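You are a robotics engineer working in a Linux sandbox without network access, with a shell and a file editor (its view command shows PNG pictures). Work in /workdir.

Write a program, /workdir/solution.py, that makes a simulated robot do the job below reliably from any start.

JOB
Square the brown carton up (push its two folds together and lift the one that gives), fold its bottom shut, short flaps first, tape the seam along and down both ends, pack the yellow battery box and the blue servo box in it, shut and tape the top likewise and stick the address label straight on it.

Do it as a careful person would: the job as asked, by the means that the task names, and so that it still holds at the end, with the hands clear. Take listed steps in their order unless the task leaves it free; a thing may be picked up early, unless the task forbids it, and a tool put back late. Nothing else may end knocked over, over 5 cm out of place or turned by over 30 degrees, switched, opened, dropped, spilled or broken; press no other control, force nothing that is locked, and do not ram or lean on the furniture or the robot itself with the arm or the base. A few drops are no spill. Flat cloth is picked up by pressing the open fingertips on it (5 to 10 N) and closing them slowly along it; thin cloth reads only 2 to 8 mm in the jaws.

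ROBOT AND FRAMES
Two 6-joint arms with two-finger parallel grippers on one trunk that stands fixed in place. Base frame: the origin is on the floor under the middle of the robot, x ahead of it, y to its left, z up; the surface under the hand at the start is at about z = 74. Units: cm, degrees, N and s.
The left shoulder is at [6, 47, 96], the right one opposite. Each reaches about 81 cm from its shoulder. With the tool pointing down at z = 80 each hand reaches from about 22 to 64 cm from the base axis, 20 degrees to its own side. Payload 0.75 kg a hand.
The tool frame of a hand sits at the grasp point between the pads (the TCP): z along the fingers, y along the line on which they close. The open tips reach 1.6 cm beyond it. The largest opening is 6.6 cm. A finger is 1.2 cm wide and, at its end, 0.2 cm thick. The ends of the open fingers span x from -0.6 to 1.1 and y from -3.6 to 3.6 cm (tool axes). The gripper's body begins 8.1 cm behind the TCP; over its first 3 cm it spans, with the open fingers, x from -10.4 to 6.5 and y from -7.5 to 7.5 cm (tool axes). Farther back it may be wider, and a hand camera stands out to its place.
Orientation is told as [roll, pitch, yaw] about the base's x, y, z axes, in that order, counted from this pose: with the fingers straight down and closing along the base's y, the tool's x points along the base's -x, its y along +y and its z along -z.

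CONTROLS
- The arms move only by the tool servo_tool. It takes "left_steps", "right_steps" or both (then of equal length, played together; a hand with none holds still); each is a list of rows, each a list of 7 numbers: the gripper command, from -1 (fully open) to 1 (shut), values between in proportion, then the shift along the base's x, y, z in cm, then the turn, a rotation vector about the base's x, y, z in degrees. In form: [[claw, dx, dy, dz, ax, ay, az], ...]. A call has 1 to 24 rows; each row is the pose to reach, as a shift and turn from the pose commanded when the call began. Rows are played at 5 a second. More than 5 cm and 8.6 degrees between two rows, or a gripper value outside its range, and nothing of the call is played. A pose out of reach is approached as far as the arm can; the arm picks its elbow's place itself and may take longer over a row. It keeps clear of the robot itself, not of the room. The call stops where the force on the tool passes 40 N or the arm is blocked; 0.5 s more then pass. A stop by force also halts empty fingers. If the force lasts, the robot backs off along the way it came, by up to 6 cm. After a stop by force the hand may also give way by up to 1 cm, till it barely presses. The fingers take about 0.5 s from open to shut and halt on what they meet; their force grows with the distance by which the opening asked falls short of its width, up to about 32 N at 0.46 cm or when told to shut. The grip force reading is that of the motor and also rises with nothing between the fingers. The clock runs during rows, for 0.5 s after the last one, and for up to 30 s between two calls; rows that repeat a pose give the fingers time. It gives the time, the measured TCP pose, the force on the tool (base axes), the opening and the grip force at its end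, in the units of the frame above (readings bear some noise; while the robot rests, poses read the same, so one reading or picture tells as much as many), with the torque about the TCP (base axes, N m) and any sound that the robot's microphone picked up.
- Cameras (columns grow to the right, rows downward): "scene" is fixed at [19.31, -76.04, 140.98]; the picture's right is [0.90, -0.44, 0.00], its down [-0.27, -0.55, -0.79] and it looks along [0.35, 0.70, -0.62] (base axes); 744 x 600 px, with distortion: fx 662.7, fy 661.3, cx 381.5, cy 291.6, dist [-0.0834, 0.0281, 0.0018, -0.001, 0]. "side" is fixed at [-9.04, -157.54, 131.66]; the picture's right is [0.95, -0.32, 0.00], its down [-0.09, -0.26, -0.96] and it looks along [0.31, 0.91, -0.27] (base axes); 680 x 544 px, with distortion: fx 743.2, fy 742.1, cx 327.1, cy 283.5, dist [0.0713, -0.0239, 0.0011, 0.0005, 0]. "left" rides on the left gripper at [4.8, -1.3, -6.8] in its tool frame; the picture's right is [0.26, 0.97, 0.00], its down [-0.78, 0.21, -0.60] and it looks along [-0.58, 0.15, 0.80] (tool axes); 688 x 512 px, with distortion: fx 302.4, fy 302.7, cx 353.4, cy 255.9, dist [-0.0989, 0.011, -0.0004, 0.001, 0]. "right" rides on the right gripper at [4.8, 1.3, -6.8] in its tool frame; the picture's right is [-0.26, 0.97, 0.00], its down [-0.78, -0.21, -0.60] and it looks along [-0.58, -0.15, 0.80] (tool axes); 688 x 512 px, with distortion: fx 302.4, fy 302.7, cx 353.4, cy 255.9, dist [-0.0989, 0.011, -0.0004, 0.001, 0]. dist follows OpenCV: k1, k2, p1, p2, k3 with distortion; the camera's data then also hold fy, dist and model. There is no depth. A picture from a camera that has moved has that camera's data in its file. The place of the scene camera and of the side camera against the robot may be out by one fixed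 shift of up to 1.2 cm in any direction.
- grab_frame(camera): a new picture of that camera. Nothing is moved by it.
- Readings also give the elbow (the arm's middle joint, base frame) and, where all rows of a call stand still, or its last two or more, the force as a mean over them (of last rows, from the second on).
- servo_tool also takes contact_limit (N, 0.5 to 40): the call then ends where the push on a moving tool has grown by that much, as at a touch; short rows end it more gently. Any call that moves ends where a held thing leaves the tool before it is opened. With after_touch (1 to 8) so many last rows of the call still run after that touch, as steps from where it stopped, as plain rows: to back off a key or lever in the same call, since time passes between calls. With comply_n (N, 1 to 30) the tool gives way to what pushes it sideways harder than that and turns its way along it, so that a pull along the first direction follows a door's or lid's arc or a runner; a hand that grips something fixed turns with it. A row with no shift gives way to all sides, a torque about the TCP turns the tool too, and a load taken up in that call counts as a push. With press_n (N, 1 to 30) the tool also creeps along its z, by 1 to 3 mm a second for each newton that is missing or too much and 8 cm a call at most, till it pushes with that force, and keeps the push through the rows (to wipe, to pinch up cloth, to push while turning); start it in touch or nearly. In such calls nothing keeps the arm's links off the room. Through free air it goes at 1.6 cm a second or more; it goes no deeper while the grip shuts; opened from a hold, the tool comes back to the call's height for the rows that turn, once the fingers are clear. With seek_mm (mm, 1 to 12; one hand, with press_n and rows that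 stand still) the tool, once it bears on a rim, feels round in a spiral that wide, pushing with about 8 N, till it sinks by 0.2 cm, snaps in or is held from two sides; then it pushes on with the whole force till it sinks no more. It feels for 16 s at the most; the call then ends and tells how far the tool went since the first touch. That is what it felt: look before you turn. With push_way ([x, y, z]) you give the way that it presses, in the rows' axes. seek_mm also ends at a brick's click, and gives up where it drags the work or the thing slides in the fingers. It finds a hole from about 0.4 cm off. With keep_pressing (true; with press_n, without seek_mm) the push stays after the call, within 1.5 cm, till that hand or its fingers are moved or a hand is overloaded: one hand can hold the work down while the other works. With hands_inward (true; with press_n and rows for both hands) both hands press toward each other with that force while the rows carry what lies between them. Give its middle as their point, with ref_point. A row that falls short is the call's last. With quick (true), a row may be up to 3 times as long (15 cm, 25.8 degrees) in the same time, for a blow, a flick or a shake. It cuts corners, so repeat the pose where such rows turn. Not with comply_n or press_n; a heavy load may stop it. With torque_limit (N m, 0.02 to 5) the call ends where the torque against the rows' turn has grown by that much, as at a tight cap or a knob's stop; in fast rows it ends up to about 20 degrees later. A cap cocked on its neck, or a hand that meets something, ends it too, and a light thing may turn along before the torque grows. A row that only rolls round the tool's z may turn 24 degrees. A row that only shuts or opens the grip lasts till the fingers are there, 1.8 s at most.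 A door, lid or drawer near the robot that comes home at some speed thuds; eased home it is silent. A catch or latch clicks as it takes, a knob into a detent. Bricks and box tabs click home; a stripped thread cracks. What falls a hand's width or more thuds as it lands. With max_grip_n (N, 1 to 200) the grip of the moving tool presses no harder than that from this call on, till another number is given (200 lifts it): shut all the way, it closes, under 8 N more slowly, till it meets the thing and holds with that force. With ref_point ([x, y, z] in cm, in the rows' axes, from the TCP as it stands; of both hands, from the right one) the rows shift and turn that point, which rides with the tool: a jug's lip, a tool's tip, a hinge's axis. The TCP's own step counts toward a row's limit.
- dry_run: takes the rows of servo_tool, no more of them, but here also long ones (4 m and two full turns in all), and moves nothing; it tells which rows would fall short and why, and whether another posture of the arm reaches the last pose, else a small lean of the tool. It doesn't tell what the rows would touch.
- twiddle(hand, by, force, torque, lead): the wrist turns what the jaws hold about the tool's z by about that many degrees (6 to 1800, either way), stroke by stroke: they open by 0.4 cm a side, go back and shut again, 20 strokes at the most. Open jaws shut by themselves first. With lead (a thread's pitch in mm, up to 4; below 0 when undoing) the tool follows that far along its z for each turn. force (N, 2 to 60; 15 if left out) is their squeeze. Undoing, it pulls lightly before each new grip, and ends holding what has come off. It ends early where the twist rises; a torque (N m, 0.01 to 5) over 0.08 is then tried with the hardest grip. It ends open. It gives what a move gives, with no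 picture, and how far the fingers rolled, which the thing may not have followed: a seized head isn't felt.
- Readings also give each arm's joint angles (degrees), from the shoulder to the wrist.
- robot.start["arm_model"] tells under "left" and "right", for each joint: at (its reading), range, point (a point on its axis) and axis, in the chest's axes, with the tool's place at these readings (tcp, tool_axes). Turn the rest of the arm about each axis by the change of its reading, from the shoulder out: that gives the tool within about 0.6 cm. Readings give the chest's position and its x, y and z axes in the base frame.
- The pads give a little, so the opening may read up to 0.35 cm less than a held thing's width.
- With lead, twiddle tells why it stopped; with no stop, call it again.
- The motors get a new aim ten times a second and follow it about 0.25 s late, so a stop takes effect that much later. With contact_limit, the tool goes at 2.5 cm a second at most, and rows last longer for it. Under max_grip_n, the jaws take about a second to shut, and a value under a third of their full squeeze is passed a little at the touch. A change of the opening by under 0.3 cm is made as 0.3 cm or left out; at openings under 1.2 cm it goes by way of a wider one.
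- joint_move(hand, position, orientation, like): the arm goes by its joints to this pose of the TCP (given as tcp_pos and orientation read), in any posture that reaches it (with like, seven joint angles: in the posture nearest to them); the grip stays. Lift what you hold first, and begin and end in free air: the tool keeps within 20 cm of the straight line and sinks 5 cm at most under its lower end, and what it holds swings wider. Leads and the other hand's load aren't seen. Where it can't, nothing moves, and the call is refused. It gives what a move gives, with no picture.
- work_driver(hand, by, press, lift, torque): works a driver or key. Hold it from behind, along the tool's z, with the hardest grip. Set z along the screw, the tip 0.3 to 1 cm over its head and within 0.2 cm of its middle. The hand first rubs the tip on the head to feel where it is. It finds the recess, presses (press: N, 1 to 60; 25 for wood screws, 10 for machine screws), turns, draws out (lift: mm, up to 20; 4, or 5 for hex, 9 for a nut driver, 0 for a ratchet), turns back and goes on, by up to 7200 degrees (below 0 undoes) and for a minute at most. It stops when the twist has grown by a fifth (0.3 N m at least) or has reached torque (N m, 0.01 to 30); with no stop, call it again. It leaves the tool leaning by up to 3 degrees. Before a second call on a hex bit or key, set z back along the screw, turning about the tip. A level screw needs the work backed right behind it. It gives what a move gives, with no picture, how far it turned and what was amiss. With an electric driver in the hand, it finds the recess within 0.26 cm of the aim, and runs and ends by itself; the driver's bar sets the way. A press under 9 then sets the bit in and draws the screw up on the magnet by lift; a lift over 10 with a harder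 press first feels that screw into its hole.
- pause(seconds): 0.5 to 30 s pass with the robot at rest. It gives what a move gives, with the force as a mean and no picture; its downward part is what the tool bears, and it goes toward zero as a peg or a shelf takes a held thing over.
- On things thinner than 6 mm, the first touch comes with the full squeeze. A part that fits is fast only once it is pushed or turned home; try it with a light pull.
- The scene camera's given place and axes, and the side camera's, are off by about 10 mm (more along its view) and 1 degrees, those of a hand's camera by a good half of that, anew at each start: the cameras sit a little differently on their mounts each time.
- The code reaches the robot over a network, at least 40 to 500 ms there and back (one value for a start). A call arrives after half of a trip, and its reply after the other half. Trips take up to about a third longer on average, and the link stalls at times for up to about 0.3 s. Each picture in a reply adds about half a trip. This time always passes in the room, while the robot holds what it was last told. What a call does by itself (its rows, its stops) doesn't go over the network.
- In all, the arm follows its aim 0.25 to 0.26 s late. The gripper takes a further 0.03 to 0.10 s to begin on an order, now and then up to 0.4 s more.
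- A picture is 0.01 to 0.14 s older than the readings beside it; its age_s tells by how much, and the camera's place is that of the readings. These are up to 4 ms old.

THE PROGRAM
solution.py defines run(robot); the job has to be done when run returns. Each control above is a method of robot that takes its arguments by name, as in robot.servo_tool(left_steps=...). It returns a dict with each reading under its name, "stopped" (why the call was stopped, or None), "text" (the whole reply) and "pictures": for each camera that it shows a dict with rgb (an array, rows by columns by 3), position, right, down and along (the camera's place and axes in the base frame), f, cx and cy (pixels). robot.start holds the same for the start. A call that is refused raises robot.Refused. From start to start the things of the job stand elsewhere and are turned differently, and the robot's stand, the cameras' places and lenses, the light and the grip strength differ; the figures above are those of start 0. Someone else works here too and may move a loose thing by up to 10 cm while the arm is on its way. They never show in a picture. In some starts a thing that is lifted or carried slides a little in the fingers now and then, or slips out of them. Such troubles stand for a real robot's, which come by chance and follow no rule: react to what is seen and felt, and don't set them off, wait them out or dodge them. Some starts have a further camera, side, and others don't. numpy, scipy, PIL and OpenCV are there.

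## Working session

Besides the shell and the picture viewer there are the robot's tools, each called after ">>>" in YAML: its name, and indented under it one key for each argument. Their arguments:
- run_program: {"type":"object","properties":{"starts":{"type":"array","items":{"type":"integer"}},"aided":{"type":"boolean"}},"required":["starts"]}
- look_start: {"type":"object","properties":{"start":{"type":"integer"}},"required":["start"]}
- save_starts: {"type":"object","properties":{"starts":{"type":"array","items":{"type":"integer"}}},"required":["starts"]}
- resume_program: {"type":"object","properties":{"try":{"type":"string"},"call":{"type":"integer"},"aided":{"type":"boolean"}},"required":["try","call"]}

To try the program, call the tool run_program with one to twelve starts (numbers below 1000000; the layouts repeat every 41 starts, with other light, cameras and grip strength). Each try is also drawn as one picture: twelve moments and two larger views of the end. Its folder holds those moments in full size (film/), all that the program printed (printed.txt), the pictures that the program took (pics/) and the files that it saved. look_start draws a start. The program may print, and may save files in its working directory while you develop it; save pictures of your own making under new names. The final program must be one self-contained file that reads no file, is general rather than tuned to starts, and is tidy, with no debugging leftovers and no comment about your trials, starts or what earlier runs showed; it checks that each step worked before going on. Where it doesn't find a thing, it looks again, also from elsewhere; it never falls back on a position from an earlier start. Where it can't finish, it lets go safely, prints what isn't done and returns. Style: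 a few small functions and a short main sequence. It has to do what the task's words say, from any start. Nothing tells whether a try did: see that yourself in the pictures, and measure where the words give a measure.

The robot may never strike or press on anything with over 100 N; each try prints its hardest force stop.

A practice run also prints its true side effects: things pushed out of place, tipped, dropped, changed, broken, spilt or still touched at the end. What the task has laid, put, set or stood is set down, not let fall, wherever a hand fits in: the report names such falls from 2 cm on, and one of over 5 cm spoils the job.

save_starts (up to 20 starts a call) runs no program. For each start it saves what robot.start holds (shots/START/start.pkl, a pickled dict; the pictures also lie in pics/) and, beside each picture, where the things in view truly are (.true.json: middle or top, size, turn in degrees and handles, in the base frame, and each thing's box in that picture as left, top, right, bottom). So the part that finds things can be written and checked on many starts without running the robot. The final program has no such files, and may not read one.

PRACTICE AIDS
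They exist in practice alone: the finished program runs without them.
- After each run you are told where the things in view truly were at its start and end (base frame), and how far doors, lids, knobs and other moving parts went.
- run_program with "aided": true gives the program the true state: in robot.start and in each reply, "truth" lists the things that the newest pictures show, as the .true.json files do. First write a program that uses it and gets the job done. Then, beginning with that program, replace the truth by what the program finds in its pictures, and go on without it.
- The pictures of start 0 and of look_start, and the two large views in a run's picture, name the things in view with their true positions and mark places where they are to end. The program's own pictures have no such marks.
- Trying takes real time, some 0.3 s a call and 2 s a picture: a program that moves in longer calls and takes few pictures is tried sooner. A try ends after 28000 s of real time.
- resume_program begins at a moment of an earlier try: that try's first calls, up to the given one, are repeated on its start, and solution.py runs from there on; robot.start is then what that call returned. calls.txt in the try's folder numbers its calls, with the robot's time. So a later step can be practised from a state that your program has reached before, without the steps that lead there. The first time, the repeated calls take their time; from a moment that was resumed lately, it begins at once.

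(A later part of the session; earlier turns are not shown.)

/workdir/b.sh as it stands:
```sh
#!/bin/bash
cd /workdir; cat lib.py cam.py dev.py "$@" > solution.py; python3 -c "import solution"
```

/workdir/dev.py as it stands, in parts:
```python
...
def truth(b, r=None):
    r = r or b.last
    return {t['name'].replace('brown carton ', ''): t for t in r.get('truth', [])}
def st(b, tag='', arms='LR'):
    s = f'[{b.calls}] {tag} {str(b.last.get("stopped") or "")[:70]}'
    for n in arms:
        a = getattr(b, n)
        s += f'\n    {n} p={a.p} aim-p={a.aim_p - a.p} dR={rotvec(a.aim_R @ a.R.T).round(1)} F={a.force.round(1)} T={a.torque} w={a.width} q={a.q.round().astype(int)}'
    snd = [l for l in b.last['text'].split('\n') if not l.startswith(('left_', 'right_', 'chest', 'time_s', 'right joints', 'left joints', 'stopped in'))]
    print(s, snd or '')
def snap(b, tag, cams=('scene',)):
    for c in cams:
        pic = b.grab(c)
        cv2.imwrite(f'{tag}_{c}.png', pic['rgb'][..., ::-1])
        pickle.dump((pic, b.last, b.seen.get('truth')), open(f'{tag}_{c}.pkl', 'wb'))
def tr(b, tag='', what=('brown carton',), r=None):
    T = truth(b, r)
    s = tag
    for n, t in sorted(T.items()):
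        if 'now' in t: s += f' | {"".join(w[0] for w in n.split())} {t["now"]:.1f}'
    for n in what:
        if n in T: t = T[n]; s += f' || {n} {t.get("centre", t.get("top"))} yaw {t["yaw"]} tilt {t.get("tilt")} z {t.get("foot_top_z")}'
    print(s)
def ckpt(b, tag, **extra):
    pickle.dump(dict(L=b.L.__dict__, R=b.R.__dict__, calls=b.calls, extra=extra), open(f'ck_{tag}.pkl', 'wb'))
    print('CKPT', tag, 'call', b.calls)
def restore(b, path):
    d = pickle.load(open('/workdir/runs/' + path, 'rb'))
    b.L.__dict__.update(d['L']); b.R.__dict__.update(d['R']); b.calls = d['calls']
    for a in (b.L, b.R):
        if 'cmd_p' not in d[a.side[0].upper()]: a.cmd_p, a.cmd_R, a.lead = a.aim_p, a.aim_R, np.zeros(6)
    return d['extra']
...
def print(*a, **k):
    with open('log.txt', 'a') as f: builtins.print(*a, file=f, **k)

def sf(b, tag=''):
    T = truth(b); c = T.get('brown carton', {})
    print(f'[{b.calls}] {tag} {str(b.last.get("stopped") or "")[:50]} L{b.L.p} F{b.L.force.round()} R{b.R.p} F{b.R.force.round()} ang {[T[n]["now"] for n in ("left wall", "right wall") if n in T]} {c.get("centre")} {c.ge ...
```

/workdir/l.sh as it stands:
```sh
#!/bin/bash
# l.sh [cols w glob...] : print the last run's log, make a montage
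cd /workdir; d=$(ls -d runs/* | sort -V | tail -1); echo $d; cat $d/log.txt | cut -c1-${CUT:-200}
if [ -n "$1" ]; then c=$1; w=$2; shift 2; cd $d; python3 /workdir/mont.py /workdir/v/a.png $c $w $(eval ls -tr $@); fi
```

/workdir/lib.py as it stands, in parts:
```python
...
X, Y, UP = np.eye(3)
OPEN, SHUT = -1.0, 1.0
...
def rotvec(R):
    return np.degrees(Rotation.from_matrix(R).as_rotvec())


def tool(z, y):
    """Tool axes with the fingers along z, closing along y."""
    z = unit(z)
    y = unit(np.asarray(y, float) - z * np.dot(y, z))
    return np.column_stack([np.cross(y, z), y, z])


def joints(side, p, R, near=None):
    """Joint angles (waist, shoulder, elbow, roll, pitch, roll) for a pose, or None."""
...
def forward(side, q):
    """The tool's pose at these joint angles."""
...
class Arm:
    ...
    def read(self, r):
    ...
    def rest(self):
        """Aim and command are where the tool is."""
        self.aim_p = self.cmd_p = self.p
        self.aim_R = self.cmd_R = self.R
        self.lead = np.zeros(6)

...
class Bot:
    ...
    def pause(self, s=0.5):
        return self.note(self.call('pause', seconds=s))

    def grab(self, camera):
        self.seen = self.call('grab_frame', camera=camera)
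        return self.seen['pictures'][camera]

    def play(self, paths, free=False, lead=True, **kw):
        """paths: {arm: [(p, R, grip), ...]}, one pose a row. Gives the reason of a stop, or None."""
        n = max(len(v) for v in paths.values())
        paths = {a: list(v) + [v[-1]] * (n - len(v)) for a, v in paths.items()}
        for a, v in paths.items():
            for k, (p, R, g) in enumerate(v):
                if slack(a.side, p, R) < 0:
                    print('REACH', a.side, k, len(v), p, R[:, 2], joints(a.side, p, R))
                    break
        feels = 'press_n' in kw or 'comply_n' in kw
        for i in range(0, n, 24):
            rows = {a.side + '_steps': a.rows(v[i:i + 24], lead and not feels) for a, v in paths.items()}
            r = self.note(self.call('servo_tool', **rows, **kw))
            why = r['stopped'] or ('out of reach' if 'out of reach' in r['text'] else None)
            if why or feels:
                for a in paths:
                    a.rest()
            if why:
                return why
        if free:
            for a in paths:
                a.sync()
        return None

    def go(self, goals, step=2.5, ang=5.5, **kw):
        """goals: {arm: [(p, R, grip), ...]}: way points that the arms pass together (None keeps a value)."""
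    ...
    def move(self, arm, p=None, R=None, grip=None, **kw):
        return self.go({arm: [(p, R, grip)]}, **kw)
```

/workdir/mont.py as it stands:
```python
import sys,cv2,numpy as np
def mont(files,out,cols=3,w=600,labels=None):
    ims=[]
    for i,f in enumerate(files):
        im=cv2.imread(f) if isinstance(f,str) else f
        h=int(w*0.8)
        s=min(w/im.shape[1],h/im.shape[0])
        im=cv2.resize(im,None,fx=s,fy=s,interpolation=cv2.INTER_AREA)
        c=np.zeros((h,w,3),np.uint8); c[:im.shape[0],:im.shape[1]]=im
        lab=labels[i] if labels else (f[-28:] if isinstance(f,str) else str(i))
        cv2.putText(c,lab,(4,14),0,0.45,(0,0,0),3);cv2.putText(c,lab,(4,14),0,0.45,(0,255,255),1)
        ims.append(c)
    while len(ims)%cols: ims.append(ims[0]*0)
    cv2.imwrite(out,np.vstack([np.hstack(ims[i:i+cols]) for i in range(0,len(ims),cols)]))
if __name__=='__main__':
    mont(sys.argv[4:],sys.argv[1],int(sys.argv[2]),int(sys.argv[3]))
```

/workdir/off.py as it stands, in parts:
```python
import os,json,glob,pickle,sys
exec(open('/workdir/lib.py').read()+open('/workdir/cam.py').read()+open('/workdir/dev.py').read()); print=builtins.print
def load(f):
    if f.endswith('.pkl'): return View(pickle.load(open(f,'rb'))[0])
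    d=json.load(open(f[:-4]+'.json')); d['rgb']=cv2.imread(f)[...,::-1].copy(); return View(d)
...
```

View /workdir/v/a.png

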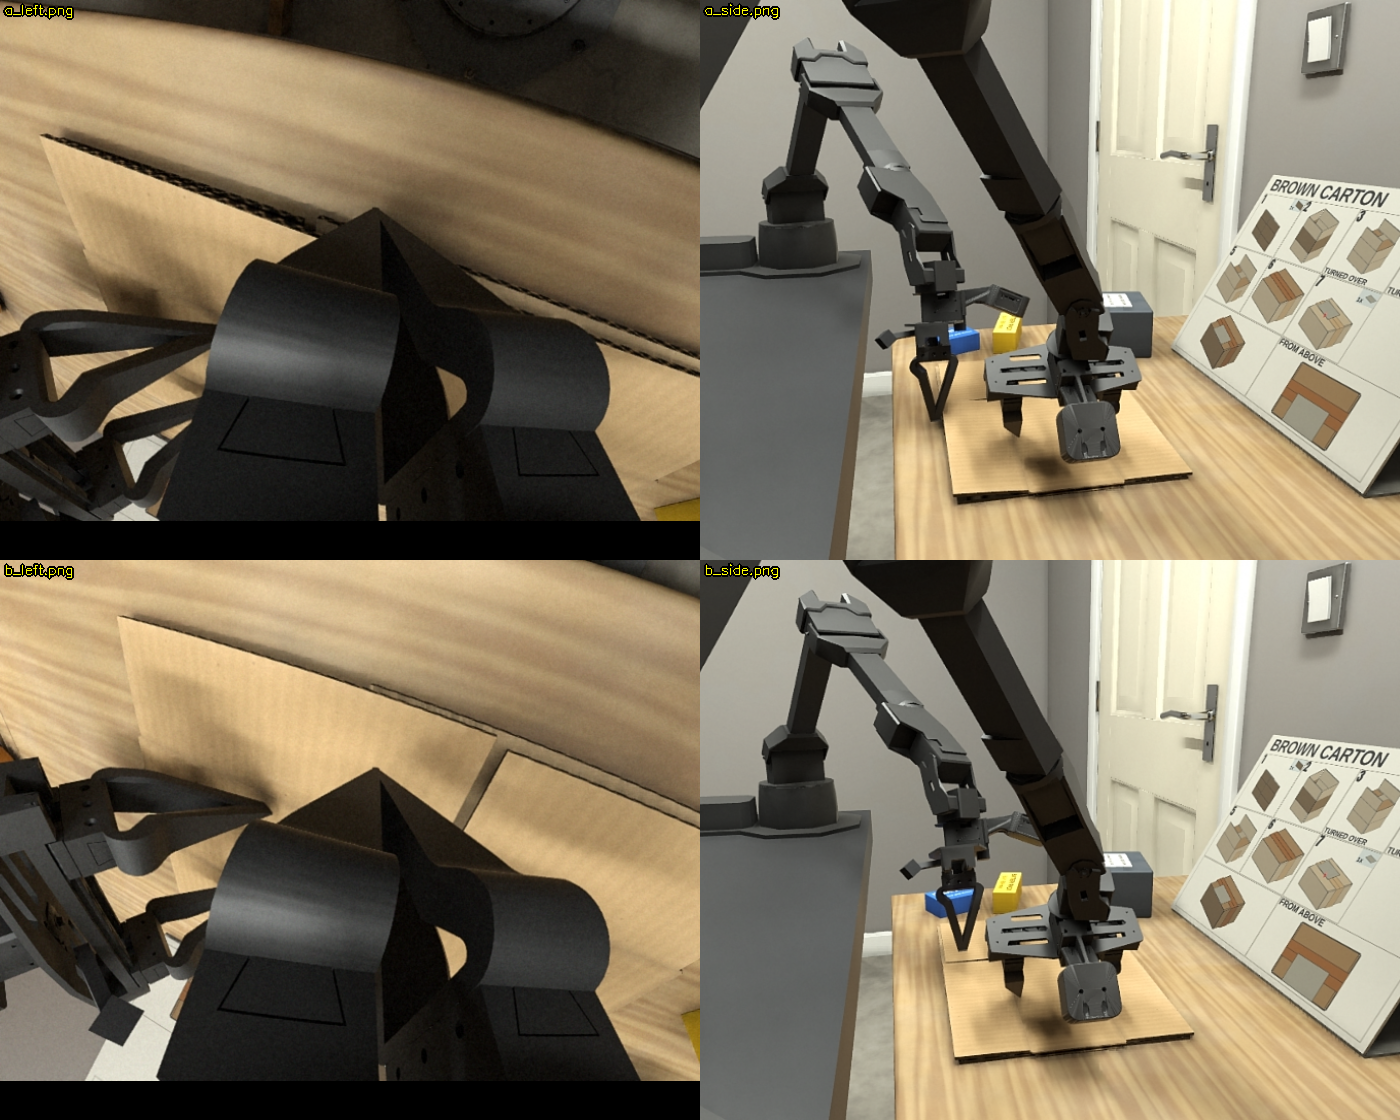

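```bash
cd /workdir; for d in runs/0*; do echo $d $(ls $d | grep png | grep -v film | tr '\n' ' '); done; python3 - <<'EOF'
import json
t=json.load(open('shots/13/pics/000_scene.true.json')) if __import__('os').path.exists('shots/13/pics/000_scene.true.json') else None
print(json.dumps(t)[:2500])
EOF
```

```text
runs/004_start0
runs/005_start0 g0_right.png g1_right.png g2_right.png g3_right.png g4_right.png
runs/006_start32 a_left.png a_right.png a_scene.png b_scene.png c10_scene.png c20_scene.png c35_scene.png c50_scene.png
runs/007_start13 a_left.png a_right.png a_scene.png b_scene.png c10_scene.png c20_scene.png c35_scene.png c50_scene.png
runs/008_start13 b_scene.png c10_right.png c20_right.png c35_right.png c50_right.png e_scene.png
runs/009_start13 a-15_15_-7.5_right.png a-15_15_0_right.png a0_0_-7.5_right.png a0_0_0_right.png a15_-15_0_right.png a15_15_0_right.png
runs/010_start38 a-0.1_0.1_left.png a-0.1_0.1_right.png a-0.3_-0.1_left.png a-0.3_-0.1_right.png a-0.3_-0.4_left.png a-0.3_-0.4_right.png ab-0.1_0.1_right.png ab-0.3_-0.1_right.png ab-0.3_-0.4_right.png
runs/011_start38 ab10_left_left.png ab10_left_right.png ab10_right_left.png ab10_right_right.png ab20_left_left.png ab20_left_right.png ab20_right_left.png ab20_right_right.png
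runs/012_start38 ab10_left_left.png ab10_left_right.png ab10_right_left.png ab10_right_right.png ab20_right_left.png ab20_right_right.png ab25_right_left.png ab25_right_right.png
runs/013_start13 a_right.png a_scene.png ab_right.png ab_scene.png
runs/014_start13 a0.3_side.png a0.6_side.png b_scene.png b_side.png
runs/015_start13 a0.3_right.png a0.4_right.png a0.55_right.png b_scene.png b_side.png
runs/016_start13 a_left.png b_left.png b_scene.png c_left.png c_scene.png g_right.png g_side.png
runs/017_start13 a_left.png b_left.png
runs/018_start13 a_left.png b_left.png
runs/019_start13 b_scene.png
runs/020_start13
runs/020_start27
runs/021_start13 b_scene.png
runs/022_start13 a_left.png a_side.png
runs/023_start13
runs/024_start13 b_scene.png
runs/025_start13 a_left.png a_side.png
runs/026_start13 a_left.png a_side.png
runs/027_start13 a_left.png a_side.png b_left.png b_side.png
{"time_s": 0.0, "things": [{"name": "brown carton", "centre": [37.1, 2.3, 74.2], "size": [20.0, 9.1, 0.4], "yaw": -90.0, "tilt": 0, "foot_top_z": [74.0, 74.3], "box": [358, 320, 469, 391]}, {"name": "yellow battery box", "centre": [39.3, 23.6, 75.7], "size": [11.0, 3.5, 3.5], "yaw": -106.0, "tilt": 0, "foot_top_z": [74.0, 77.5], "box": [284, 382, 376, 472]}, {"name": "brown carton inside", "top": [33.2, 2.3, 81.3], "size": [18.8, 12.8], "yaw": -90.0}, {"name": "blue servo box", "centre": [30.3, 22.1, 75.4], "size": [7.0, 4.8, 2.8], "yaw": 24.0, "tilt": 0, "foot_top_z": [74.0, 76.8], "box": [380, 419, 447, 469]}, {"name": "address label", "centre": [51.9, 19.0, 81.5], "size": [7.6, 11.4, 0.0], "yaw": -102.0, "tilt": 0, "foot_top_z": [81.4, 81.6], "box": [196, 300, 312, 369]}, {"name": "brown carton back bottom flap", "centre": [29.0, -11.7, 75.1], "handles": [[26.3, -15.0, 75.1]], "moves": "turns",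 "axis": [0.0, -1.0, 0.0], "pivot": [32.6, -11.7, 75.1], "now": 0.0, "shut_open": [90.0, 0.0], "box": [468, 250, 555, 334]}, {"name": "brown carton back wall", "centre": [37.1, -11.7, 75.1], "moves": "turns", "axis": [-1.0, 0.0, 0.0], "pivot": [37.2, -21.7, 74.9], "now": 178.0, "shut_open": [90.0, 0.0], "box": [403, 236, 511, 321]}, {"name": "brown carton right bottom flap", "centre": [29.4, -14.7, 74.4], "handles": [[26.7, -12.5, 74.3]], "moves": "turns", "axis": [0.0, 1.0, -0.03], "pivot": [33.0, -14.7, 74.4], "now": -0.0, "shut_open": [90.0, 0.0]}, {"name": "brown carton front bottom flap", "centre": [29.0, 2.3, 74.2], "handles": [[26.3, 5.5, 74.2]], "moves": "turns", "axis": [0.0, 1.0, 0.0], "pivot": [32.6, 2.3, 74.2], "now": 0.0, "shut_open": [90.0, 0.0], "box": [427, 315, 529, 407]}, {"name": "brown carton left bottom flap", "centre": [29.4, 5.3, 74.8], "handles": [[26.7, 3.0, 74.9]], "moves": "turns", "axis": [0.0, -1.0, 0.03], "pivot": [33.0, 5.3, 74.8], "now": 0.0, "shut_open": [90.0, 0.0], "box": [425, 320, 514, 403]}, {"name": "brown carton right wall", "centre": [37.2, -14.8, 74.4], "moves": "turns", "axis": [-1.0, 0.0, 0.0], "pivot": [37.1, -7.7, 74.3], "now": 2.0, "shut_open": [90.0, 0.0]}, {"name": "brown carton left wall", "centre": [37.1, 5.3, 74.8], "moves": "turns", "axis": [-1.0, 0.0, 0.0], "pivot": [37.1, -1.7, 74.9], "now": 2.0, "shut_open": [90.0, 0.0], "box": [361, 304, 464, 388]}, {"name": "brown carton back top flap", "centre": [45.3, -11.7, 75.1], "handles": [[48.0, -11.7, 75.1]], "moves": "turns", "axis": [0.0, 1.0, 0.0], "pivot": [41.7
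```

```bash
cd /workdir/runs; python3 /workdir/mont.py /workdir/v/a.png 2 700 011_start38/ab10_left_left.png 011_start38/ab20_right_right.png 015_start13/a0.4_right.png 016_start13/c_left.png
```

```text
(no output)
```

View /workdir/v/a.png

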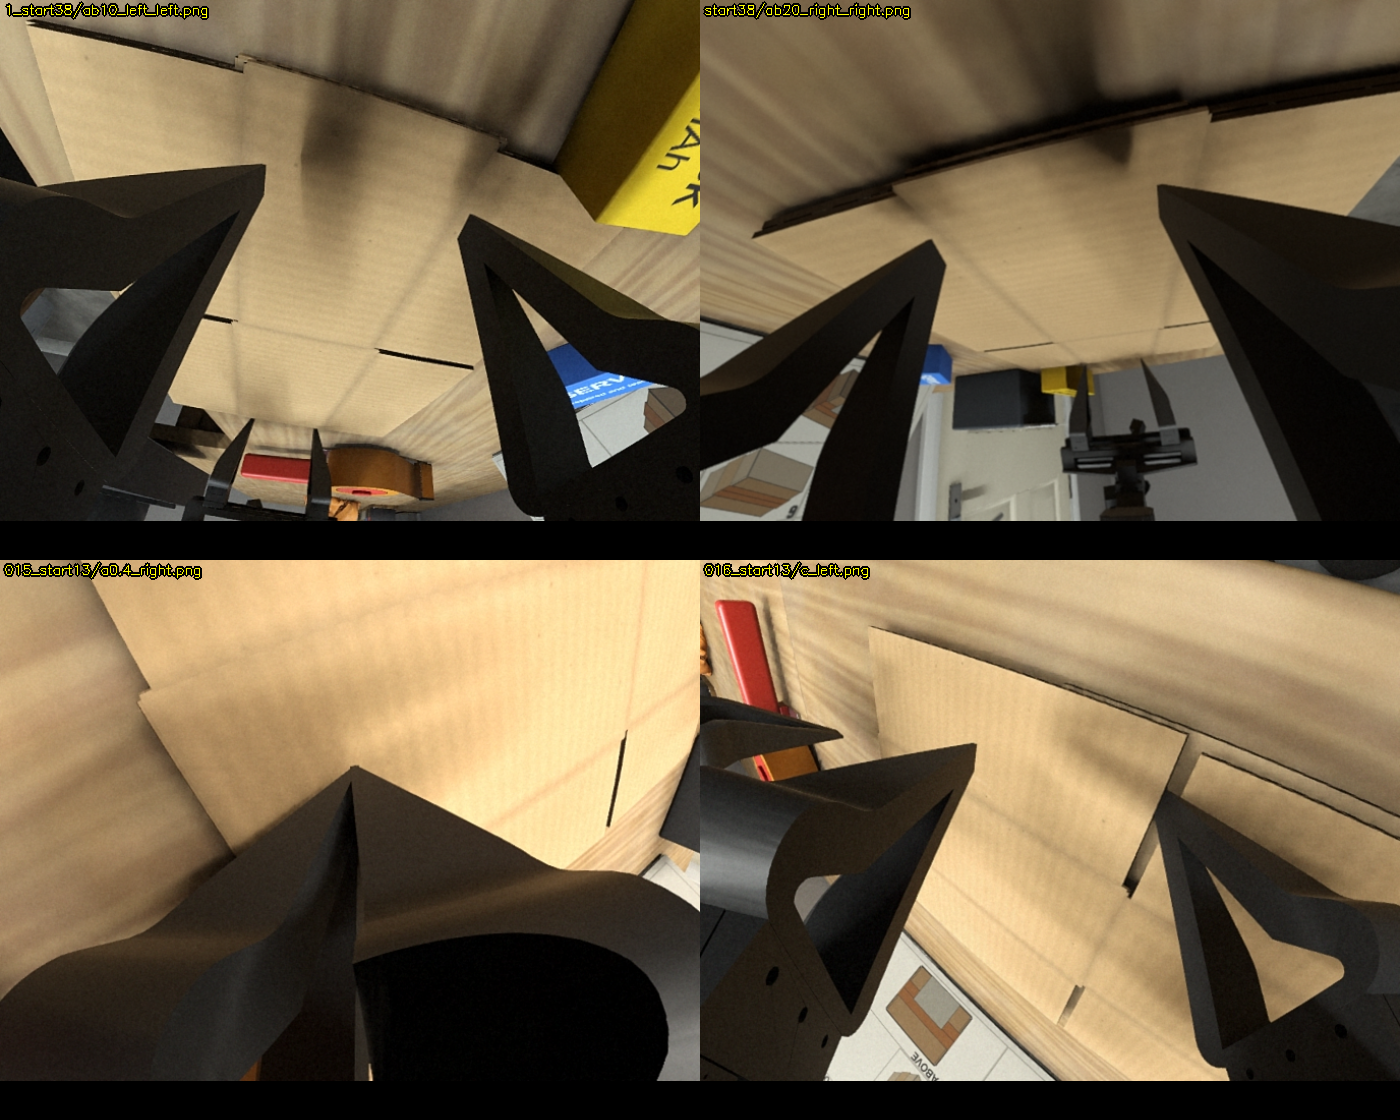

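```bash
cd /workdir; cat > e.py <<'EOF'
def frame(b):
    t = truth(b)['brown carton']; a = np.radians(t['yaw']); u = np.array([np.cos(a), np.sin(a), 0])
    return np.array([*t['centre'][:2], 74.0]), u, np.cross(UP, u)
def run(robot):
    b = Bot(robot); L, R = b.L, b.R
    x = restore(b, '016_start13/ck_a.pkl'); c, u = x['c'], x['u']; h = np.cross(UP, u)
    def P(a, d, z): return c + a * u + d * h + z * UP
    b.go({L: [(L.p + 6 * UP, None)], R: [(R.p + 1 * u + 8 * UP, None)]})
    RL = tool(-UP + 0.55 * u, h)
    e = np.radians(40); RR = tool(h * np.cos(e) - UP * np.sin(e), -UP)
    print(joints('right', P(13, -8, 12), RR), joints('left', P(5, 0, 3), RL), L.q, R.q)
    tipR = np.array([0, 3.4, 1.6])
    b.go({L: [(P(5, 0, 9), RL, OPEN), (P(5, 0, 4), RL)], R: [(P(17, -3, 16), RR, OPEN)]}, free=True)
    b.move(L, L.aim_p - 4.5 * UP, step=0.4, contact_limit=4, lead=False); st(b, 'touch')
    p = L.aim_p
    b.play({L: [(p, RL, OPEN)] * 4 + [(p + k / 10 * np.array([9, -3, 0]), RL, OPEN) for k in range(1, 11)] + [(p + [9, -3, 0], RL, OPEN)] * 3}, press_n=10, push_way=[0, 0, -1], keep_pressing=True)
    b.grab('right'); b.pause(); sf(b, 'slid')
    c, u, h = frame(b)
    RR = tool(h * np.cos(e) - UP * np.sin(e), -UP)
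    b.go({R: [(P(13, -13.5, 8) - RR @ tipR, RR), (P(13, -13.5, 2) - RR @ tipR, RR)]}, free=True)
    b.move(R, R.aim_p - 4.5 * UP, step=0.4, contact_limit=4, lead=False); st(b, 'touch')
    print('tip', R.p + R.R @ tipR, P(13, -13.5, 0))
    snap(b, 'a', ['right', 'side'])
    ckpt(b, 'a', c=c, u=u)
EOF
./b.sh e.py
```

```text
(no output)
```

>>> resume_program:
  try: "016_start13"
  call: 15
  aided: true

```text
start 13: the program crashed; ended at 39 s after 4 calls; force stops 0; side effects: none; picture: runs/028_start13/film.png
truly, at the start (base frame, cm): brown carton middle [37.1, 2.3, 74.2], turned -90.0 degrees; yellow battery box middle [39.3, 23.6, 75.7], turned -106.0 degrees; brown carton inside top [33.2, 2.3, 81.3], turned -90.0 degrees; blue servo box middle [30.3, 22.1, 75.4], turned 24.0 degrees; address label middle [51.9, 19.0, 81.5], turned -102.0 degrees; brown carton back bottom flap middle [29.0, -11.7, 75.1], turned to 0.0 degrees (shut 90.0, open 0.0); brown carton back wall middle [37.1, -11.7, 75.1], turned to 178.0 degrees (shut 90.0, open 0.0); brown carton right bottom flap middle [29.4, -14.7, 74.4], turned to -0.0 degrees (shut 90.0, open 0.0); brown carton front bottom flap middle [29.0, 2.3, 74.2], turned to 0.0 degrees (shut 90.0, open 0.0); brown carton left bottom flap middle [29.4, 5.3, 74.8], turned to 0.0 degrees (shut 90.0, open 0.0); brown carton right wall middle [37.2, -14.8, 74.4], turned to 2.0 degrees (shut 90.0, open 0.0); brown carton left wall middle [37.1, 5.3, 74.8], turned to 2.0 degrees (shut 90.0, open 0.0); brown carton back top flap middle [45.3, -11.7, 75.1], turned to 0.0 degrees (shut 90.0, open 0.0); brown carton right top flap middle [44.9, -14.7, 74.4], turned to -0.0 degrees (shut 90.0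, open 0.0); brown carton front top flap middle [45.3, 2.3, 74.2], turned to 0.0 degrees (shut 90.0, open 0.0); brown carton left top flap middle [44.9, 5.3, 74.8], turned to 0.0 degrees (shut 90.0, open 0.0)
truly, at the end (base frame, cm): brown carton middle [37.1, 2.2, 74.2], turned -90.0 degrees; yellow battery box middle [39.3, 23.6, 75.7], turned -106.0 degrees; brown carton inside top [33.2, 2.2, 81.4], turned -90.0 degrees; blue servo box middle [30.3, 22.1, 75.4], turned 24.0 degrees; address label middle [51.9, 19.0, 81.5], turned -102.0 degrees; brown carton front bottom flap middle [29.0, 2.2, 74.2], turned to -0.0 degrees (shut 90.0, open 0.0); brown carton left bottom flap middle [29.4, 5.2, 74.8], turned to 0.4 degrees (shut 90.0, open 0.0); brown carton left wall middle [37.1, 5.2, 74.8], turned to 2.0 degrees (shut 90.0, open 0.0); brown carton back bottom flap middle [29.0, -11.8, 75.1], turned to 0.0 degrees (shut 90.0, open 0.0); brown carton back wall middle [37.2, -11.8, 75.1], turned to 178.0 degrees (shut 90.0, open 0.0); brown carton right wall middle [37.2, -14.8, 74.4], turned to 2.0 degrees (shut 90.0, open 0.0); brown carton right bottom flap middle [29.4, -14.8, 74.4], turned to -0.0 degrees (shut 90.0, open 0.0); brown carton front top flap middle [45.3, 2.2, 74.2], turned to 0.0 degrees (shut 90.0, open 0.0); brown carton left top flap middle [44.9, 5.2, 74.8], turned to 0.0 degrees (shut 90.0, open 0.0); brown carton right top flap middle [44.9, -14.8, 74.4], turned to -0.0 degrees (shut 90.0, open 0.0); brown carton back top flap middle [45.3, -11.8, 75.1], turned to 0.0 degrees (shut 90.0, open 0.0)
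truly, parts that move: brown carton back bottom flap turns from 90 (shut) to 0 (open) degrees: 0 at the start, 0 to 0 on the way, 0 at the end; brown carton back wall turns from 90 (shut) to 0 (open) degrees: 178 at the start, 178 to 178 on the way, 178 at the end; brown carton right bottom flap turns from 90 (shut) to 0 (open) degrees: -0 at the start, -0 to -0 on the way, -0 at the end; brown carton front bottom flap turns from 90 (shut) to 0 (open) degrees: 0 at the start, 0 to 0 on the way, -0 at the end; brown carton left bottom flap turns from 90 (shut) to 0 (open) degrees: 0 at the start, 0 to 0.4 on the way, 0.4 at the end; brown carton right wall turns from 90 (shut) to 0 (open) degrees: 2 at the start, 2 to 2 on the way, 2 at the end; brown carton left wall turns from 90 (shut) to 0 (open) degrees: 2 at the start, 2 to 2 on the way, 2 at the end; brown carton back top flap turns from 90 (shut) to 0 (open) degrees: 0 at the start, 0 to 0 on the way, 0 at the end
Traceback (most recent call last):
  File "solution.py", line 293, in run
    b.play({L: [(p, RL, OPEN)] * 4 + [(p + k / 10 * np.array([9, -3, 0]), RL, OPEN) for k in range(1, 11)] + [(p + [9, -3, 0], RL, OPEN)] * 3}, press_n=10, push_way=[0, 0, -1], keep_pressing=True)
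    ~~~~~~^^^^^^^^^^^^^^^^^^^^^^^^^^^^^^^^^^^^^^^^^^^^^^^^^^^^^^^^^^^^^^^^^^^^^^^^^^^^^^^^^^^^^^^^^^^^^^^^^^^^^^^^^^^^^^^^^^^^^^^^^^^^^^^^^^^^^^^^^^^^^^^^^^^^^^^^^^^^^^^^^^^^^^^^^^^^^^^^^^^^^^^^^^
  File "solution.py", line 152, in play
    r = self.note(self.call('servo_tool', **rows, **kw))
                  ~~~~~~~~~^^^^^^^^^^^^^^^^^^^^^^^^^^^^
  File "solution.py", line 131, in call
    return getattr(self.robot, name)(**kw)
           ~~~~~~~~~~~~~~~~~~~~~~~~~^^^^^^
Refused: row 1 steps farther than a row can; nothing moved
```

```bash
cd /workdir; ./l.sh 2 700 '[ab]_*.png'
```

```text
runs/028_start13
[ 77.9   23.01 115.38 -67.73  54.04  36.67] [ 52.18  47.68  77.47  30.73  35.34 -60.09] [ 57.1  27.  103.4  51.1  24.5  15. ] [ 35.4  14.1 117.9   4.9  43.4 122.6]
[18] touch stopped in row 9 (left hand): the force on the tool changed by as much
    L p=[33.5  -1.9  81.51] aim-p=[0. 0. 0.] dR=[0. 0. 0.] F=[ 0.2  0.2 -1.9] T=[-0.05 -0.19  0.09] w=6.6 q=[ 53  38  88  42  34 -25]
    R p=[ 34.72 -19.94  86.48] aim-p=[ 0.05 -0.02 -0.01] dR=[-0.2 -0.  -0.1] F=[-0.5 -0.2  0.3] T=[-0.01 -0.03  0.02] w=6.6 q=[ 42   4 136  40   4 174] ls: cannot access '[ab]_*.png': No such file or directory
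Traceback (most recent call last):
  File "/workdir/mont.py", line 16, in <module>
    mont(sys.argv[4:],sys.argv[1],int(sys.argv[2]),int(sys.argv[3]))
    ~~~~^^^^^^^^^^^^^^^^^^^^^^^^^^^^^^^^^^^^^^^^^^^^^^^^^^^^^^^^^^^^
  File "/workdir/mont.py", line 14, in mont
    cv2.imwrite(out,np.vstack([np.hstack(ims[i:i+cols]) for i in range(0,len(ims),cols)]))
                    ~~~~~~~~~^^^^^^^^^^^^^^^^^^^^^^^^^^^^^^^^^^^^^^^^^^^^^^^^^^^^^^^^^^^^
ValueError: need at least one array to concatenate
```

View /workdir/v/a.png

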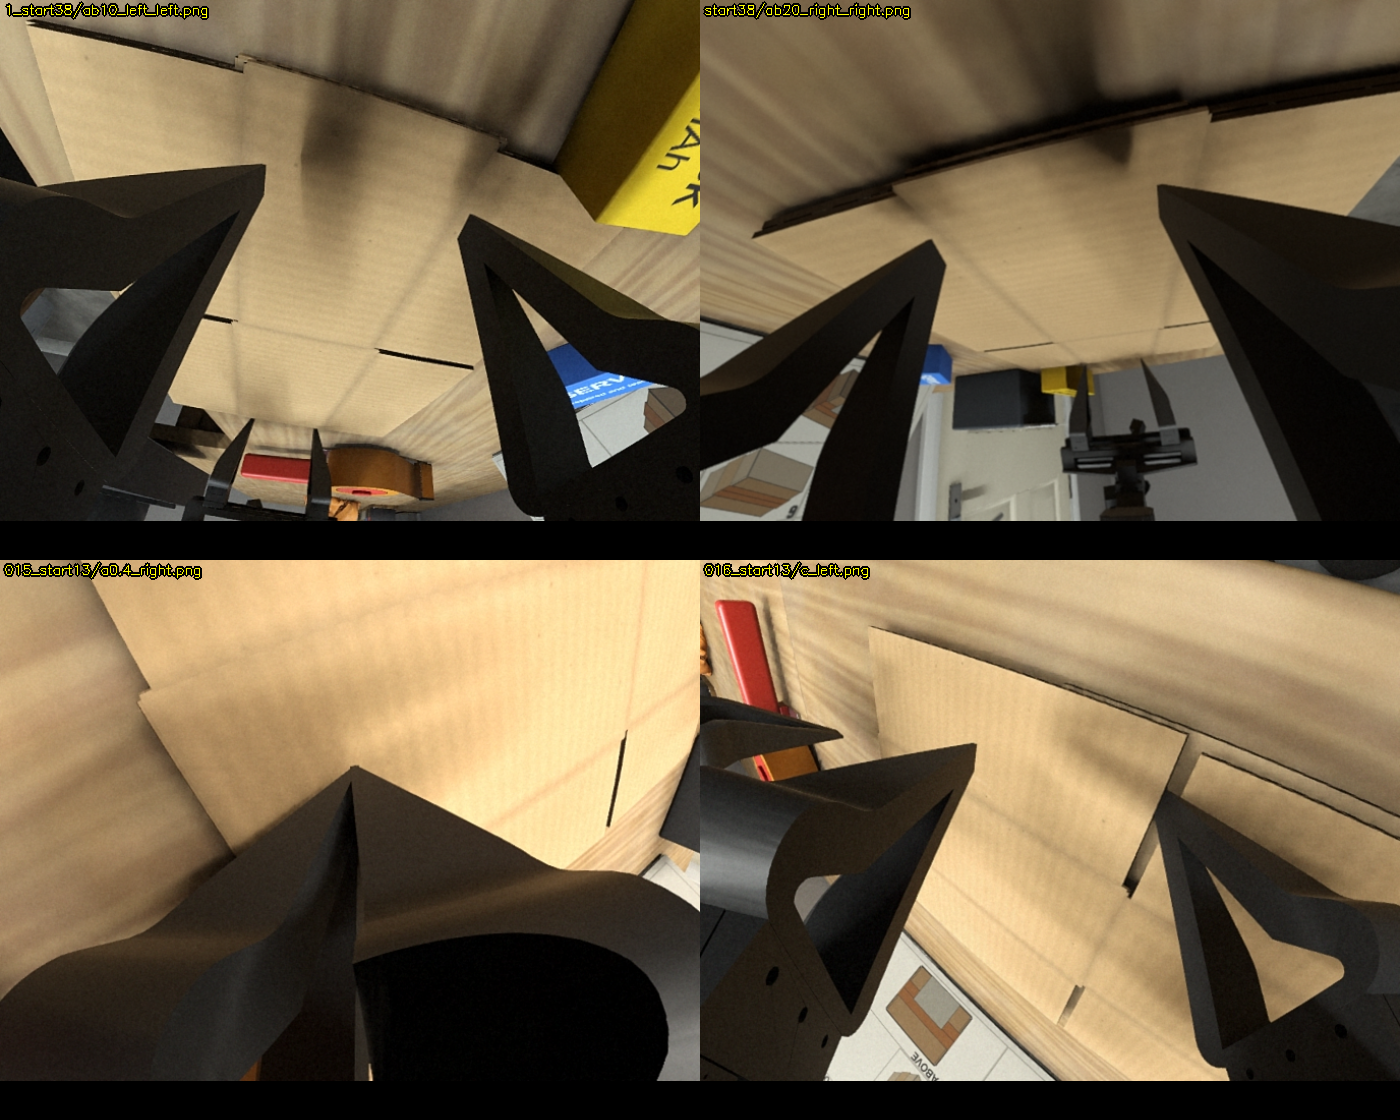

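```bash
cd /workdir; cat >> lib.py <<'EOF'

    def travel(self, goals, **kw):
        """goals: {arm: (p, R, grip)}: a free move in which each joint turns evenly."""
        ends = {}
        for a, (p, R, grip) in goals.items():
            q0 = joints(a.side, a.aim_p, a.aim_R, a.q)
            ends[a] = (a.q if q0 is None else q0, joints(a.side, p, R), a.grip if grip is None else grip)
        n = 1
        while True:
            paths = {a: [(*forward(a.side, q0 + (q1 - q0) * k / n), g) for k in range(n + 1)]
                     for a, (q0, q1, g) in ends.items()}
            if all(np.linalg.norm(s[0] - t[0]) < 3 and np.linalg.norm(rotvec(s[1] @ t[1].T)) < 6
                   for v in paths.values() for s, t in zip(v, v[1:])):
                return self.play({a: v[1:] for a, v in paths.items()}, free=True, **kw)
            n += 1
EOF
python3 - <<'EOF'
import re
s=open('/workdir/lib.py').read()
s=s.replace("""            if why or feels:
                for a in paths:
                    a.rest()
""","""            if why:
                print('STOP', self.calls, why[:150], [l[:200] for l in r['text'].split('\\n') if 'reach' in l])
            if why or feels:
                for a in paths:
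                    a.rest()
""")
open('/workdir/lib.py','w').write(s)
s=open('/workdir/dev.py').read()
s+='''
def frame(b):
    t = truth(b)['brown carton']; a = np.radians(t['yaw']); u = np.array([np.cos(a), np.sin(a), 0])
    return np.array([*t['centre'][:2], 74.0]), u, np.cross(UP, u)
'''
open('/workdir/dev.py','w').write(s)
EOF
cat > e.py <<'EOF'
def run(robot):
    b = Bot(robot); L, R = b.L, b.R
    x = restore(b, '016_start13/ck_a.pkl'); c, u = x['c'], x['u']; h = np.cross(UP, u)
    def P(a, d, z): return c + a * u + d * h + z * UP
    b.go({L: [(L.p + 6 * UP, None)], R: [(R.p + 1 * u + 10 * UP, None)]})
    RL = tool(-UP + 0.55 * u, h)
    e = np.radians(40); RR = tool(h * np.cos(e) - UP * np.sin(e), -UP)
    tipR = np.array([0, 3.4, 1.6])
    b.travel({L: (P(5, 0, 9), RL, OPEN), R: (P(24, 0, 18), RR, OPEN)}); st(b)
    b.move(L, P(5, 0, 4), free=True)
    b.move(L, L.aim_p - 4.5 * UP, step=0.4, contact_limit=4, lead=False); st(b, 'touch')
    p = L.aim_p
    b.play({L: [(p, RL, OPEN)] * 4 + [(p + k / 10 * np.array([9, -3, 0]), RL, OPEN) for k in range(1, 11)] + [(p + [9, -3, 0], RL, OPEN)] * 3}, press_n=10, push_way=[0, 0, -1], keep_pressing=True)
    b.grab('right'); b.pause(); sf(b, 'slid')
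    c, u, h = frame(b)
    RR = tool(h * np.cos(e) - UP * np.sin(e), -UP)
    b.go({R: [(P(13, -13.5, 8) - RR @ tipR, RR), (P(13, -13.5, 2) - RR @ tipR, RR)]}, free=True)
    b.move(R, R.aim_p - 4.5 * UP, step=0.4, contact_limit=4, lead=False); st(b, 'touch')
    print('tip', R.p + R.R @ tipR, P(13, -13.5, 0))
    snap(b, 'a', ['right', 'side'])
    ckpt(b, 'a', c=c, u=u)
EOF
./b.sh e.py
```

```text
(no output)
```

>>> resume_program:
  try: "016_start13"
  call: 15
  aided: true

```text
start 13: the program ran to its end; ended at 55 s after 12 calls; force stops 0; side effects: parcel back is still touched; picture: runs/029_start13/film.png
truly, at the start (base frame, cm): brown carton middle [37.1, 2.3, 74.2], turned -90.0 degrees; yellow battery box middle [39.3, 23.6, 75.7], turned -106.0 degrees; brown carton inside top [33.2, 2.3, 81.3], turned -90.0 degrees; blue servo box middle [30.3, 22.1, 75.4], turned 24.0 degrees; address label middle [51.9, 19.0, 81.5], turned -102.0 degrees; brown carton back bottom flap middle [29.0, -11.7, 75.1], turned to 0.0 degrees (shut 90.0, open 0.0); brown carton back wall middle [37.1, -11.7, 75.1], turned to 178.0 degrees (shut 90.0, open 0.0); brown carton right bottom flap middle [29.4, -14.7, 74.4], turned to -0.0 degrees (shut 90.0, open 0.0); brown carton front bottom flap middle [29.0, 2.3, 74.2], turned to 0.0 degrees (shut 90.0, open 0.0); brown carton left bottom flap middle [29.4, 5.3, 74.8], turned to 0.0 degrees (shut 90.0, open 0.0); brown carton right wall middle [37.2, -14.8, 74.4], turned to 2.0 degrees (shut 90.0, open 0.0); brown carton left wall middle [37.1, 5.3, 74.8], turned to 2.0 degrees (shut 90.0, open 0.0); brown carton back top flap middle [45.3, -11.7, 75.1], turned to 0.0 degrees (shut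 90.0, open 0.0); brown carton right top flap middle [44.9, -14.7, 74.4], turned to -0.0 degrees (shut 90.0, open 0.0); brown carton front top flap middle [45.3, 2.3, 74.2], turned to 0.0 degrees (shut 90.0, open 0.0); brown carton left top flap middle [44.9, 5.3, 74.8], turned to 0.0 degrees (shut 90.0, open 0.0)
truly, at the end (base frame, cm): brown carton middle [45.9, -2.2, 74.2], turned -89.0 degrees; yellow battery box middle [39.3, 23.6, 75.7], turned -106.0 degrees; brown carton inside top [41.9, -2.3, 81.3], turned -89.0 degrees; blue servo box middle [30.3, 22.1, 75.4], turned 24.0 degrees; address label middle [51.9, 19.0, 81.5], turned -102.0 degrees; brown carton back bottom flap middle [38.0, -16.3, 75.1], turned to 0.0 degrees (shut 90.0, open 0.0); brown carton right bottom flap middle [38.4, -19.3, 74.4], turned to -0.0 degrees (shut 90.0, open 0.0); brown carton left wall middle [45.8, 0.8, 74.8], turned to 2.0 degrees (shut 90.0, open 0.0); brown carton front bottom flap middle [37.7, -2.3, 74.2], turned to 0.0 degrees (shut 90.0, open 0.0); brown carton back wall middle [46.1, -16.2, 75.1], turned to 178.0 degrees (shut 90.0, open 0.0); brown carton front top flap middle [54.0, -2.1, 74.2], turned to 0.0 degrees (shut 90.0, open 0.0); brown carton left bottom flap middle [38.1, 0.7, 74.8], turned to 0.4 degrees (shut 90.0, open 0.0); brown carton left top flap middle [53.6, 0.9, 74.8], turned to 0.0 degrees (shut 90.0, open 0.0); brown carton right wall middle [46.1, -19.2, 74.4], turned to 2.0 degrees (shut 90.0, open 0.0); brown carton back top flap middle [54.2, -16.1, 75.1], turned to 0.0 degrees (shut 90.0, open 0.0); brown carton right top flap middle [53.9, -19.1, 74.4], turned to -0.0 degrees (shut 90.0, open 0.0)
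truly, parts that move: brown carton back bottom flap turns from 90 (shut) to 0 (open) degrees: 0 at the start, 0 to 0 on the way, 0 at the end; brown carton back wall turns from 90 (shut) to 0 (open) degrees: 178 at the start, 178 to 178 on the way, 178 at the end; brown carton right bottom flap turns from 90 (shut) to 0 (open) degrees: -0 at the start, -0 to -0 on the way, -0 at the end; brown carton front bottom flap turns from 90 (shut) to 0 (open) degrees: 0 at the start, 0 to 0 on the way, 0 at the end; brown carton left bottom flap turns from 90 (shut) to 0 (open) degrees: 0 at the start, 0 to 0.4 on the way, 0.4 at the end; brown carton right wall turns from 90 (shut) to 0 (open) degrees: 2 at the start, 2 to 2 on the way, 2 at the end; brown carton left wall turns from 90 (shut) to 0 (open) degrees: 2 at the start, 2 to 2 on the way, 2 at the end; brown carton back top flap turns from 90 (shut) to 0 (open) degrees: 0 at the start, 0 to 0 on the way, 0 at the end
```

```bash
cd /workdir; ./l.sh 2 700 '[ab]_*.png'
```

```text
runs/029_start13
[18]  
    L p=[37.13 -2.65 82.61] aim-p=[-0.03 -0.05  0.39] dR=[-0.6 -2.   0.6] F=[-6.7  8.8  0. ] T=[-0.14 -0.11  0.13] w=6.6 q=[ 52  43  75  27  44 -55]
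    R p=[ 37.06 -21.6   91.71] aim-p=[ 0.04 -0.1   0.29] dR=[ 1.  -1.8  0.9] F=[ 3.9  6.6 -2.5] T=[-0.08 -0.04 -0.2 ] w=6.6 q=[ 58   5 128 -70  43  21] 
STOP 20 stopped in row 3 (left hand): the force on the tool changed by as much as was asked; the commanded pose now lies on the row's line, as far along as th []
[20] touch stopped in row 3 (left hand): the force on the tool changed by as much
    L p=[37.26 -2.53 78.04] aim-p=[0. 0. 0.] dR=[0. 0. 0.] F=[-1.2 -0.1  2.6] T=[-0.12  0.08  0.16] w=6.58 q=[ 52  46  78  30  36 -59]
    R p=[ 37.01 -21.6   91.74] aim-p=[ 0.09 -0.1   0.26] dR=[ 1.1 -1.8  0.5] F=[0.2 0.5 1. ] T=[-0.06  0.04 -0.1 ] w=6.6 q=[ 58   5 128 -70  43  21] 
[23] slid  L[45.81 -6.63 78.21] F[-13.  11.  12.] R[ 36.99 -21.62  91.71] F[-0.  0.  0.] ang [2.0, 2.0] [45.8, -2.2, 74.2] -89.0 tilt 0
STOP 25 stopped in row 8 (right hand): the force on the tool changed by as much as was asked; the commanded pose now lies on the row's line, as far along as t []
[25] touch stopped in row 8 (right hand): the force on the tool changed by as muc
    L p=[45.85 -6.64 78.21] aim-p=[-0.07  0.01 -0.01] dR=[ 0.1 -0.  -0.1] F=[-4.3  2.  11.3] T=[ 0.09  0.43 -0.05] w=6.6 q=[ 48  66  39  25  54 -54]
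    R p=[ 33.44 -15.23  77.46] aim-p=[0. 0. 0.] dR=[0. 0. 0.] F=[0.5 1.7 1.9] T=[0.04 0.23 0.04] w=6.55 q=[ 69  34 123 -91  45  59] 
tip [ 32.49 -15.23  73.82] [ 32.53 -15.43  74.  ]
CKPT a call 27
```

```bash
cd /workdir; cat > e.py <<'EOF'
def run(robot):
    b = Bot(robot); L, R = b.L, b.R
    x = restore(b, '029_start13/ck_a.pkl'); c, u = x['c'], x['u']; h = np.cross(UP, u)
    def P(a, d, z): return c + a * u + d * h + z * UP
    e = np.radians(40); RR = tool(h * np.cos(e) - UP * np.sin(e), -UP)
    tipR = np.array([0, 3.4, 1.6])
    def tp(): t = R.p + R.R @ tipR - c; return np.array([t @ u, t @ h, t[2]])
    z0 = tp()[2]
    b.move(R, P(13, -13.5, z0 + 1) - RR @ tipR, RR, free=True)
    b.move(R, P(13, -13.5, z0 + 0.2) - RR @ tipR, RR, step=0.4); print(tp())
    b.grab('right')
    for d in (-12.3, -11.7, -11.2, -10.7):
        b.move(R, P(13, d, z0 + 0.2) - RR @ tipR, RR, step=0.4); print(d, tp(), R.force); tr(b)
    snap(b, 'a', ['right'])
    for d, z in ((-10.7, 0.8), (-10.4, 1.4), (-9.8, 2), (-9, 3), (-8, 4), (-7, 5)):
        b.move(R, P(13, d, z0 + z) - RR @ tipR, RR, step=0.4); print(d, z, tp(), R.force); tr(b)
    snap(b, 'b', ['right', 'side'])
    ckpt(b, 'a', c=c, u=u, z0=z0)
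EOF
./b.sh e.py
```

```text
(no output)
```

>>> resume_program:
  try: "029_start13"
  call: 27
  aided: true

```text
start 13: the program ran to its end; ended at 75 s after 16 calls; force stops 0; side effects: parcel back is still touched; parcel back bottom is still touched; picture: runs/030_start13/film.png
truly, at the start (base frame, cm): brown carton middle [37.1, 2.3, 74.2], turned -90.0 degrees; yellow battery box middle [39.3, 23.6, 75.7], turned -106.0 degrees; brown carton inside top [33.2, 2.3, 81.3], turned -90.0 degrees; blue servo box middle [30.3, 22.1, 75.4], turned 24.0 degrees; address label middle [51.9, 19.0, 81.5], turned -102.0 degrees; brown carton back bottom flap middle [29.0, -11.7, 75.1], turned to 0.0 degrees (shut 90.0, open 0.0); brown carton back wall middle [37.1, -11.7, 75.1], turned to 178.0 degrees (shut 90.0, open 0.0); brown carton right bottom flap middle [29.4, -14.7, 74.4], turned to -0.0 degrees (shut 90.0, open 0.0); brown carton front bottom flap middle [29.0, 2.3, 74.2], turned to 0.0 degrees (shut 90.0, open 0.0); brown carton left bottom flap middle [29.4, 5.3, 74.8], turned to 0.0 degrees (shut 90.0, open 0.0); brown carton right wall middle [37.2, -14.8, 74.4], turned to 2.0 degrees (shut 90.0, open 0.0); brown carton left wall middle [37.1, 5.3, 74.8], turned to 2.0 degrees (shut 90.0, open 0.0); brown carton back top flap middle [45.3, -11.7, 75.1], turned to 0.0 degrees (shut 90.0, open 0.0); brown carton right top flap middle [44.9, -14.7, 74.4], turned to -0.0 degrees (shut 90.0, open 0.0); brown carton front top flap middle [45.3, 2.3, 74.2], turned to 0.0 degrees (shut 90.0, open 0.0); brown carton left top flap middle [44.9, 5.3, 74.8], turned to 0.0 degrees (shut 90.0, open 0.0)
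truly, at the end (base frame, cm): brown carton middle [47.0, -0.8, 74.2], turned -80.0 degrees; yellow battery box middle [39.3, 23.6, 75.7], turned -106.0 degrees; brown carton inside top [43.1, -1.5, 81.3], turned -80.0 degrees; blue servo box middle [30.3, 22.1, 75.4], turned 24.0 degrees; address label middle [51.9, 19.0, 81.5], turned -102.0 degrees; brown carton back bottom flap middle [42.0, -15.9, 77.0], turned to -32.8 degrees (shut 90.0, open 0.0); brown carton left wall middle [46.4, 2.2, 74.8], turned to 2.0 degrees (shut 90.0, open 0.0); brown carton right bottom flap middle [42.4, -18.9, 74.4], turned to 0.4 degrees (shut 90.0, open 0.0); brown carton back wall middle [49.5, -14.6, 75.1], turned to 178.0 degrees (shut 90.0, open 0.0); brown carton front bottom flap middle [39.0, -2.3, 74.2], turned to 0.0 degrees (shut 90.0, open 0.0); brown carton front top flap middle [55.0, 0.7, 74.2], turned to 0.1 degrees (shut 90.0, open 0.0); brown carton left bottom flap middle [38.8, 0.8, 74.8], turned to 0.3 degrees (shut 90.0, open 0.0); brown carton left top flap middle [54.0, 3.5, 74.8], turned to 0.0 degrees (shut 90.0, open 0.0); brown carton right wall middle [50.0, -17.6, 74.4], turned to 2.0 degrees (shut 90.0, open 0.0); brown carton back top flap middle [57.5, -13.1, 75.1], turned to 0.0 degrees (shut 90.0, open 0.0); brown carton right top flap middle [57.6, -16.1, 74.4], turned to -0.0 degrees (shut 90.0, open 0.0)
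truly, parts that move: brown carton back bottom flap turns from 90 (shut) to 0 (open) degrees: 0 at the start, -32.8 to 0 on the way, -32.8 at the end; brown carton back wall turns from 90 (shut) to 0 (open) degrees: 178 at the start, 178 to 178 on the way, 178 at the end; brown carton right bottom flap turns from 90 (shut) to 0 (open) degrees: -0 at the start, -0.1 to 0.4 on the way, 0.4 at the end; brown carton front bottom flap turns from 90 (shut) to 0 (open) degrees: 0 at the start, 0 to 0 on the way, 0 at the end; brown carton left bottom flap turns from 90 (shut) to 0 (open) degrees: 0 at the start, 0 to 0.4 on the way, 0.3 at the end; brown carton right wall turns from 90 (shut) to 0 (open) degrees: 2 at the start, 2 to 2 on the way, 2 at the end; brown carton left wall turns from 90 (shut) to 0 (open) degrees: 2 at the start, 2 to 2 on the way, 2 at the end; brown carton back top flap turns from 90 (shut) to 0 (open) degrees: 0 at the start, 0 to 0 on the way, 0 at the end
```

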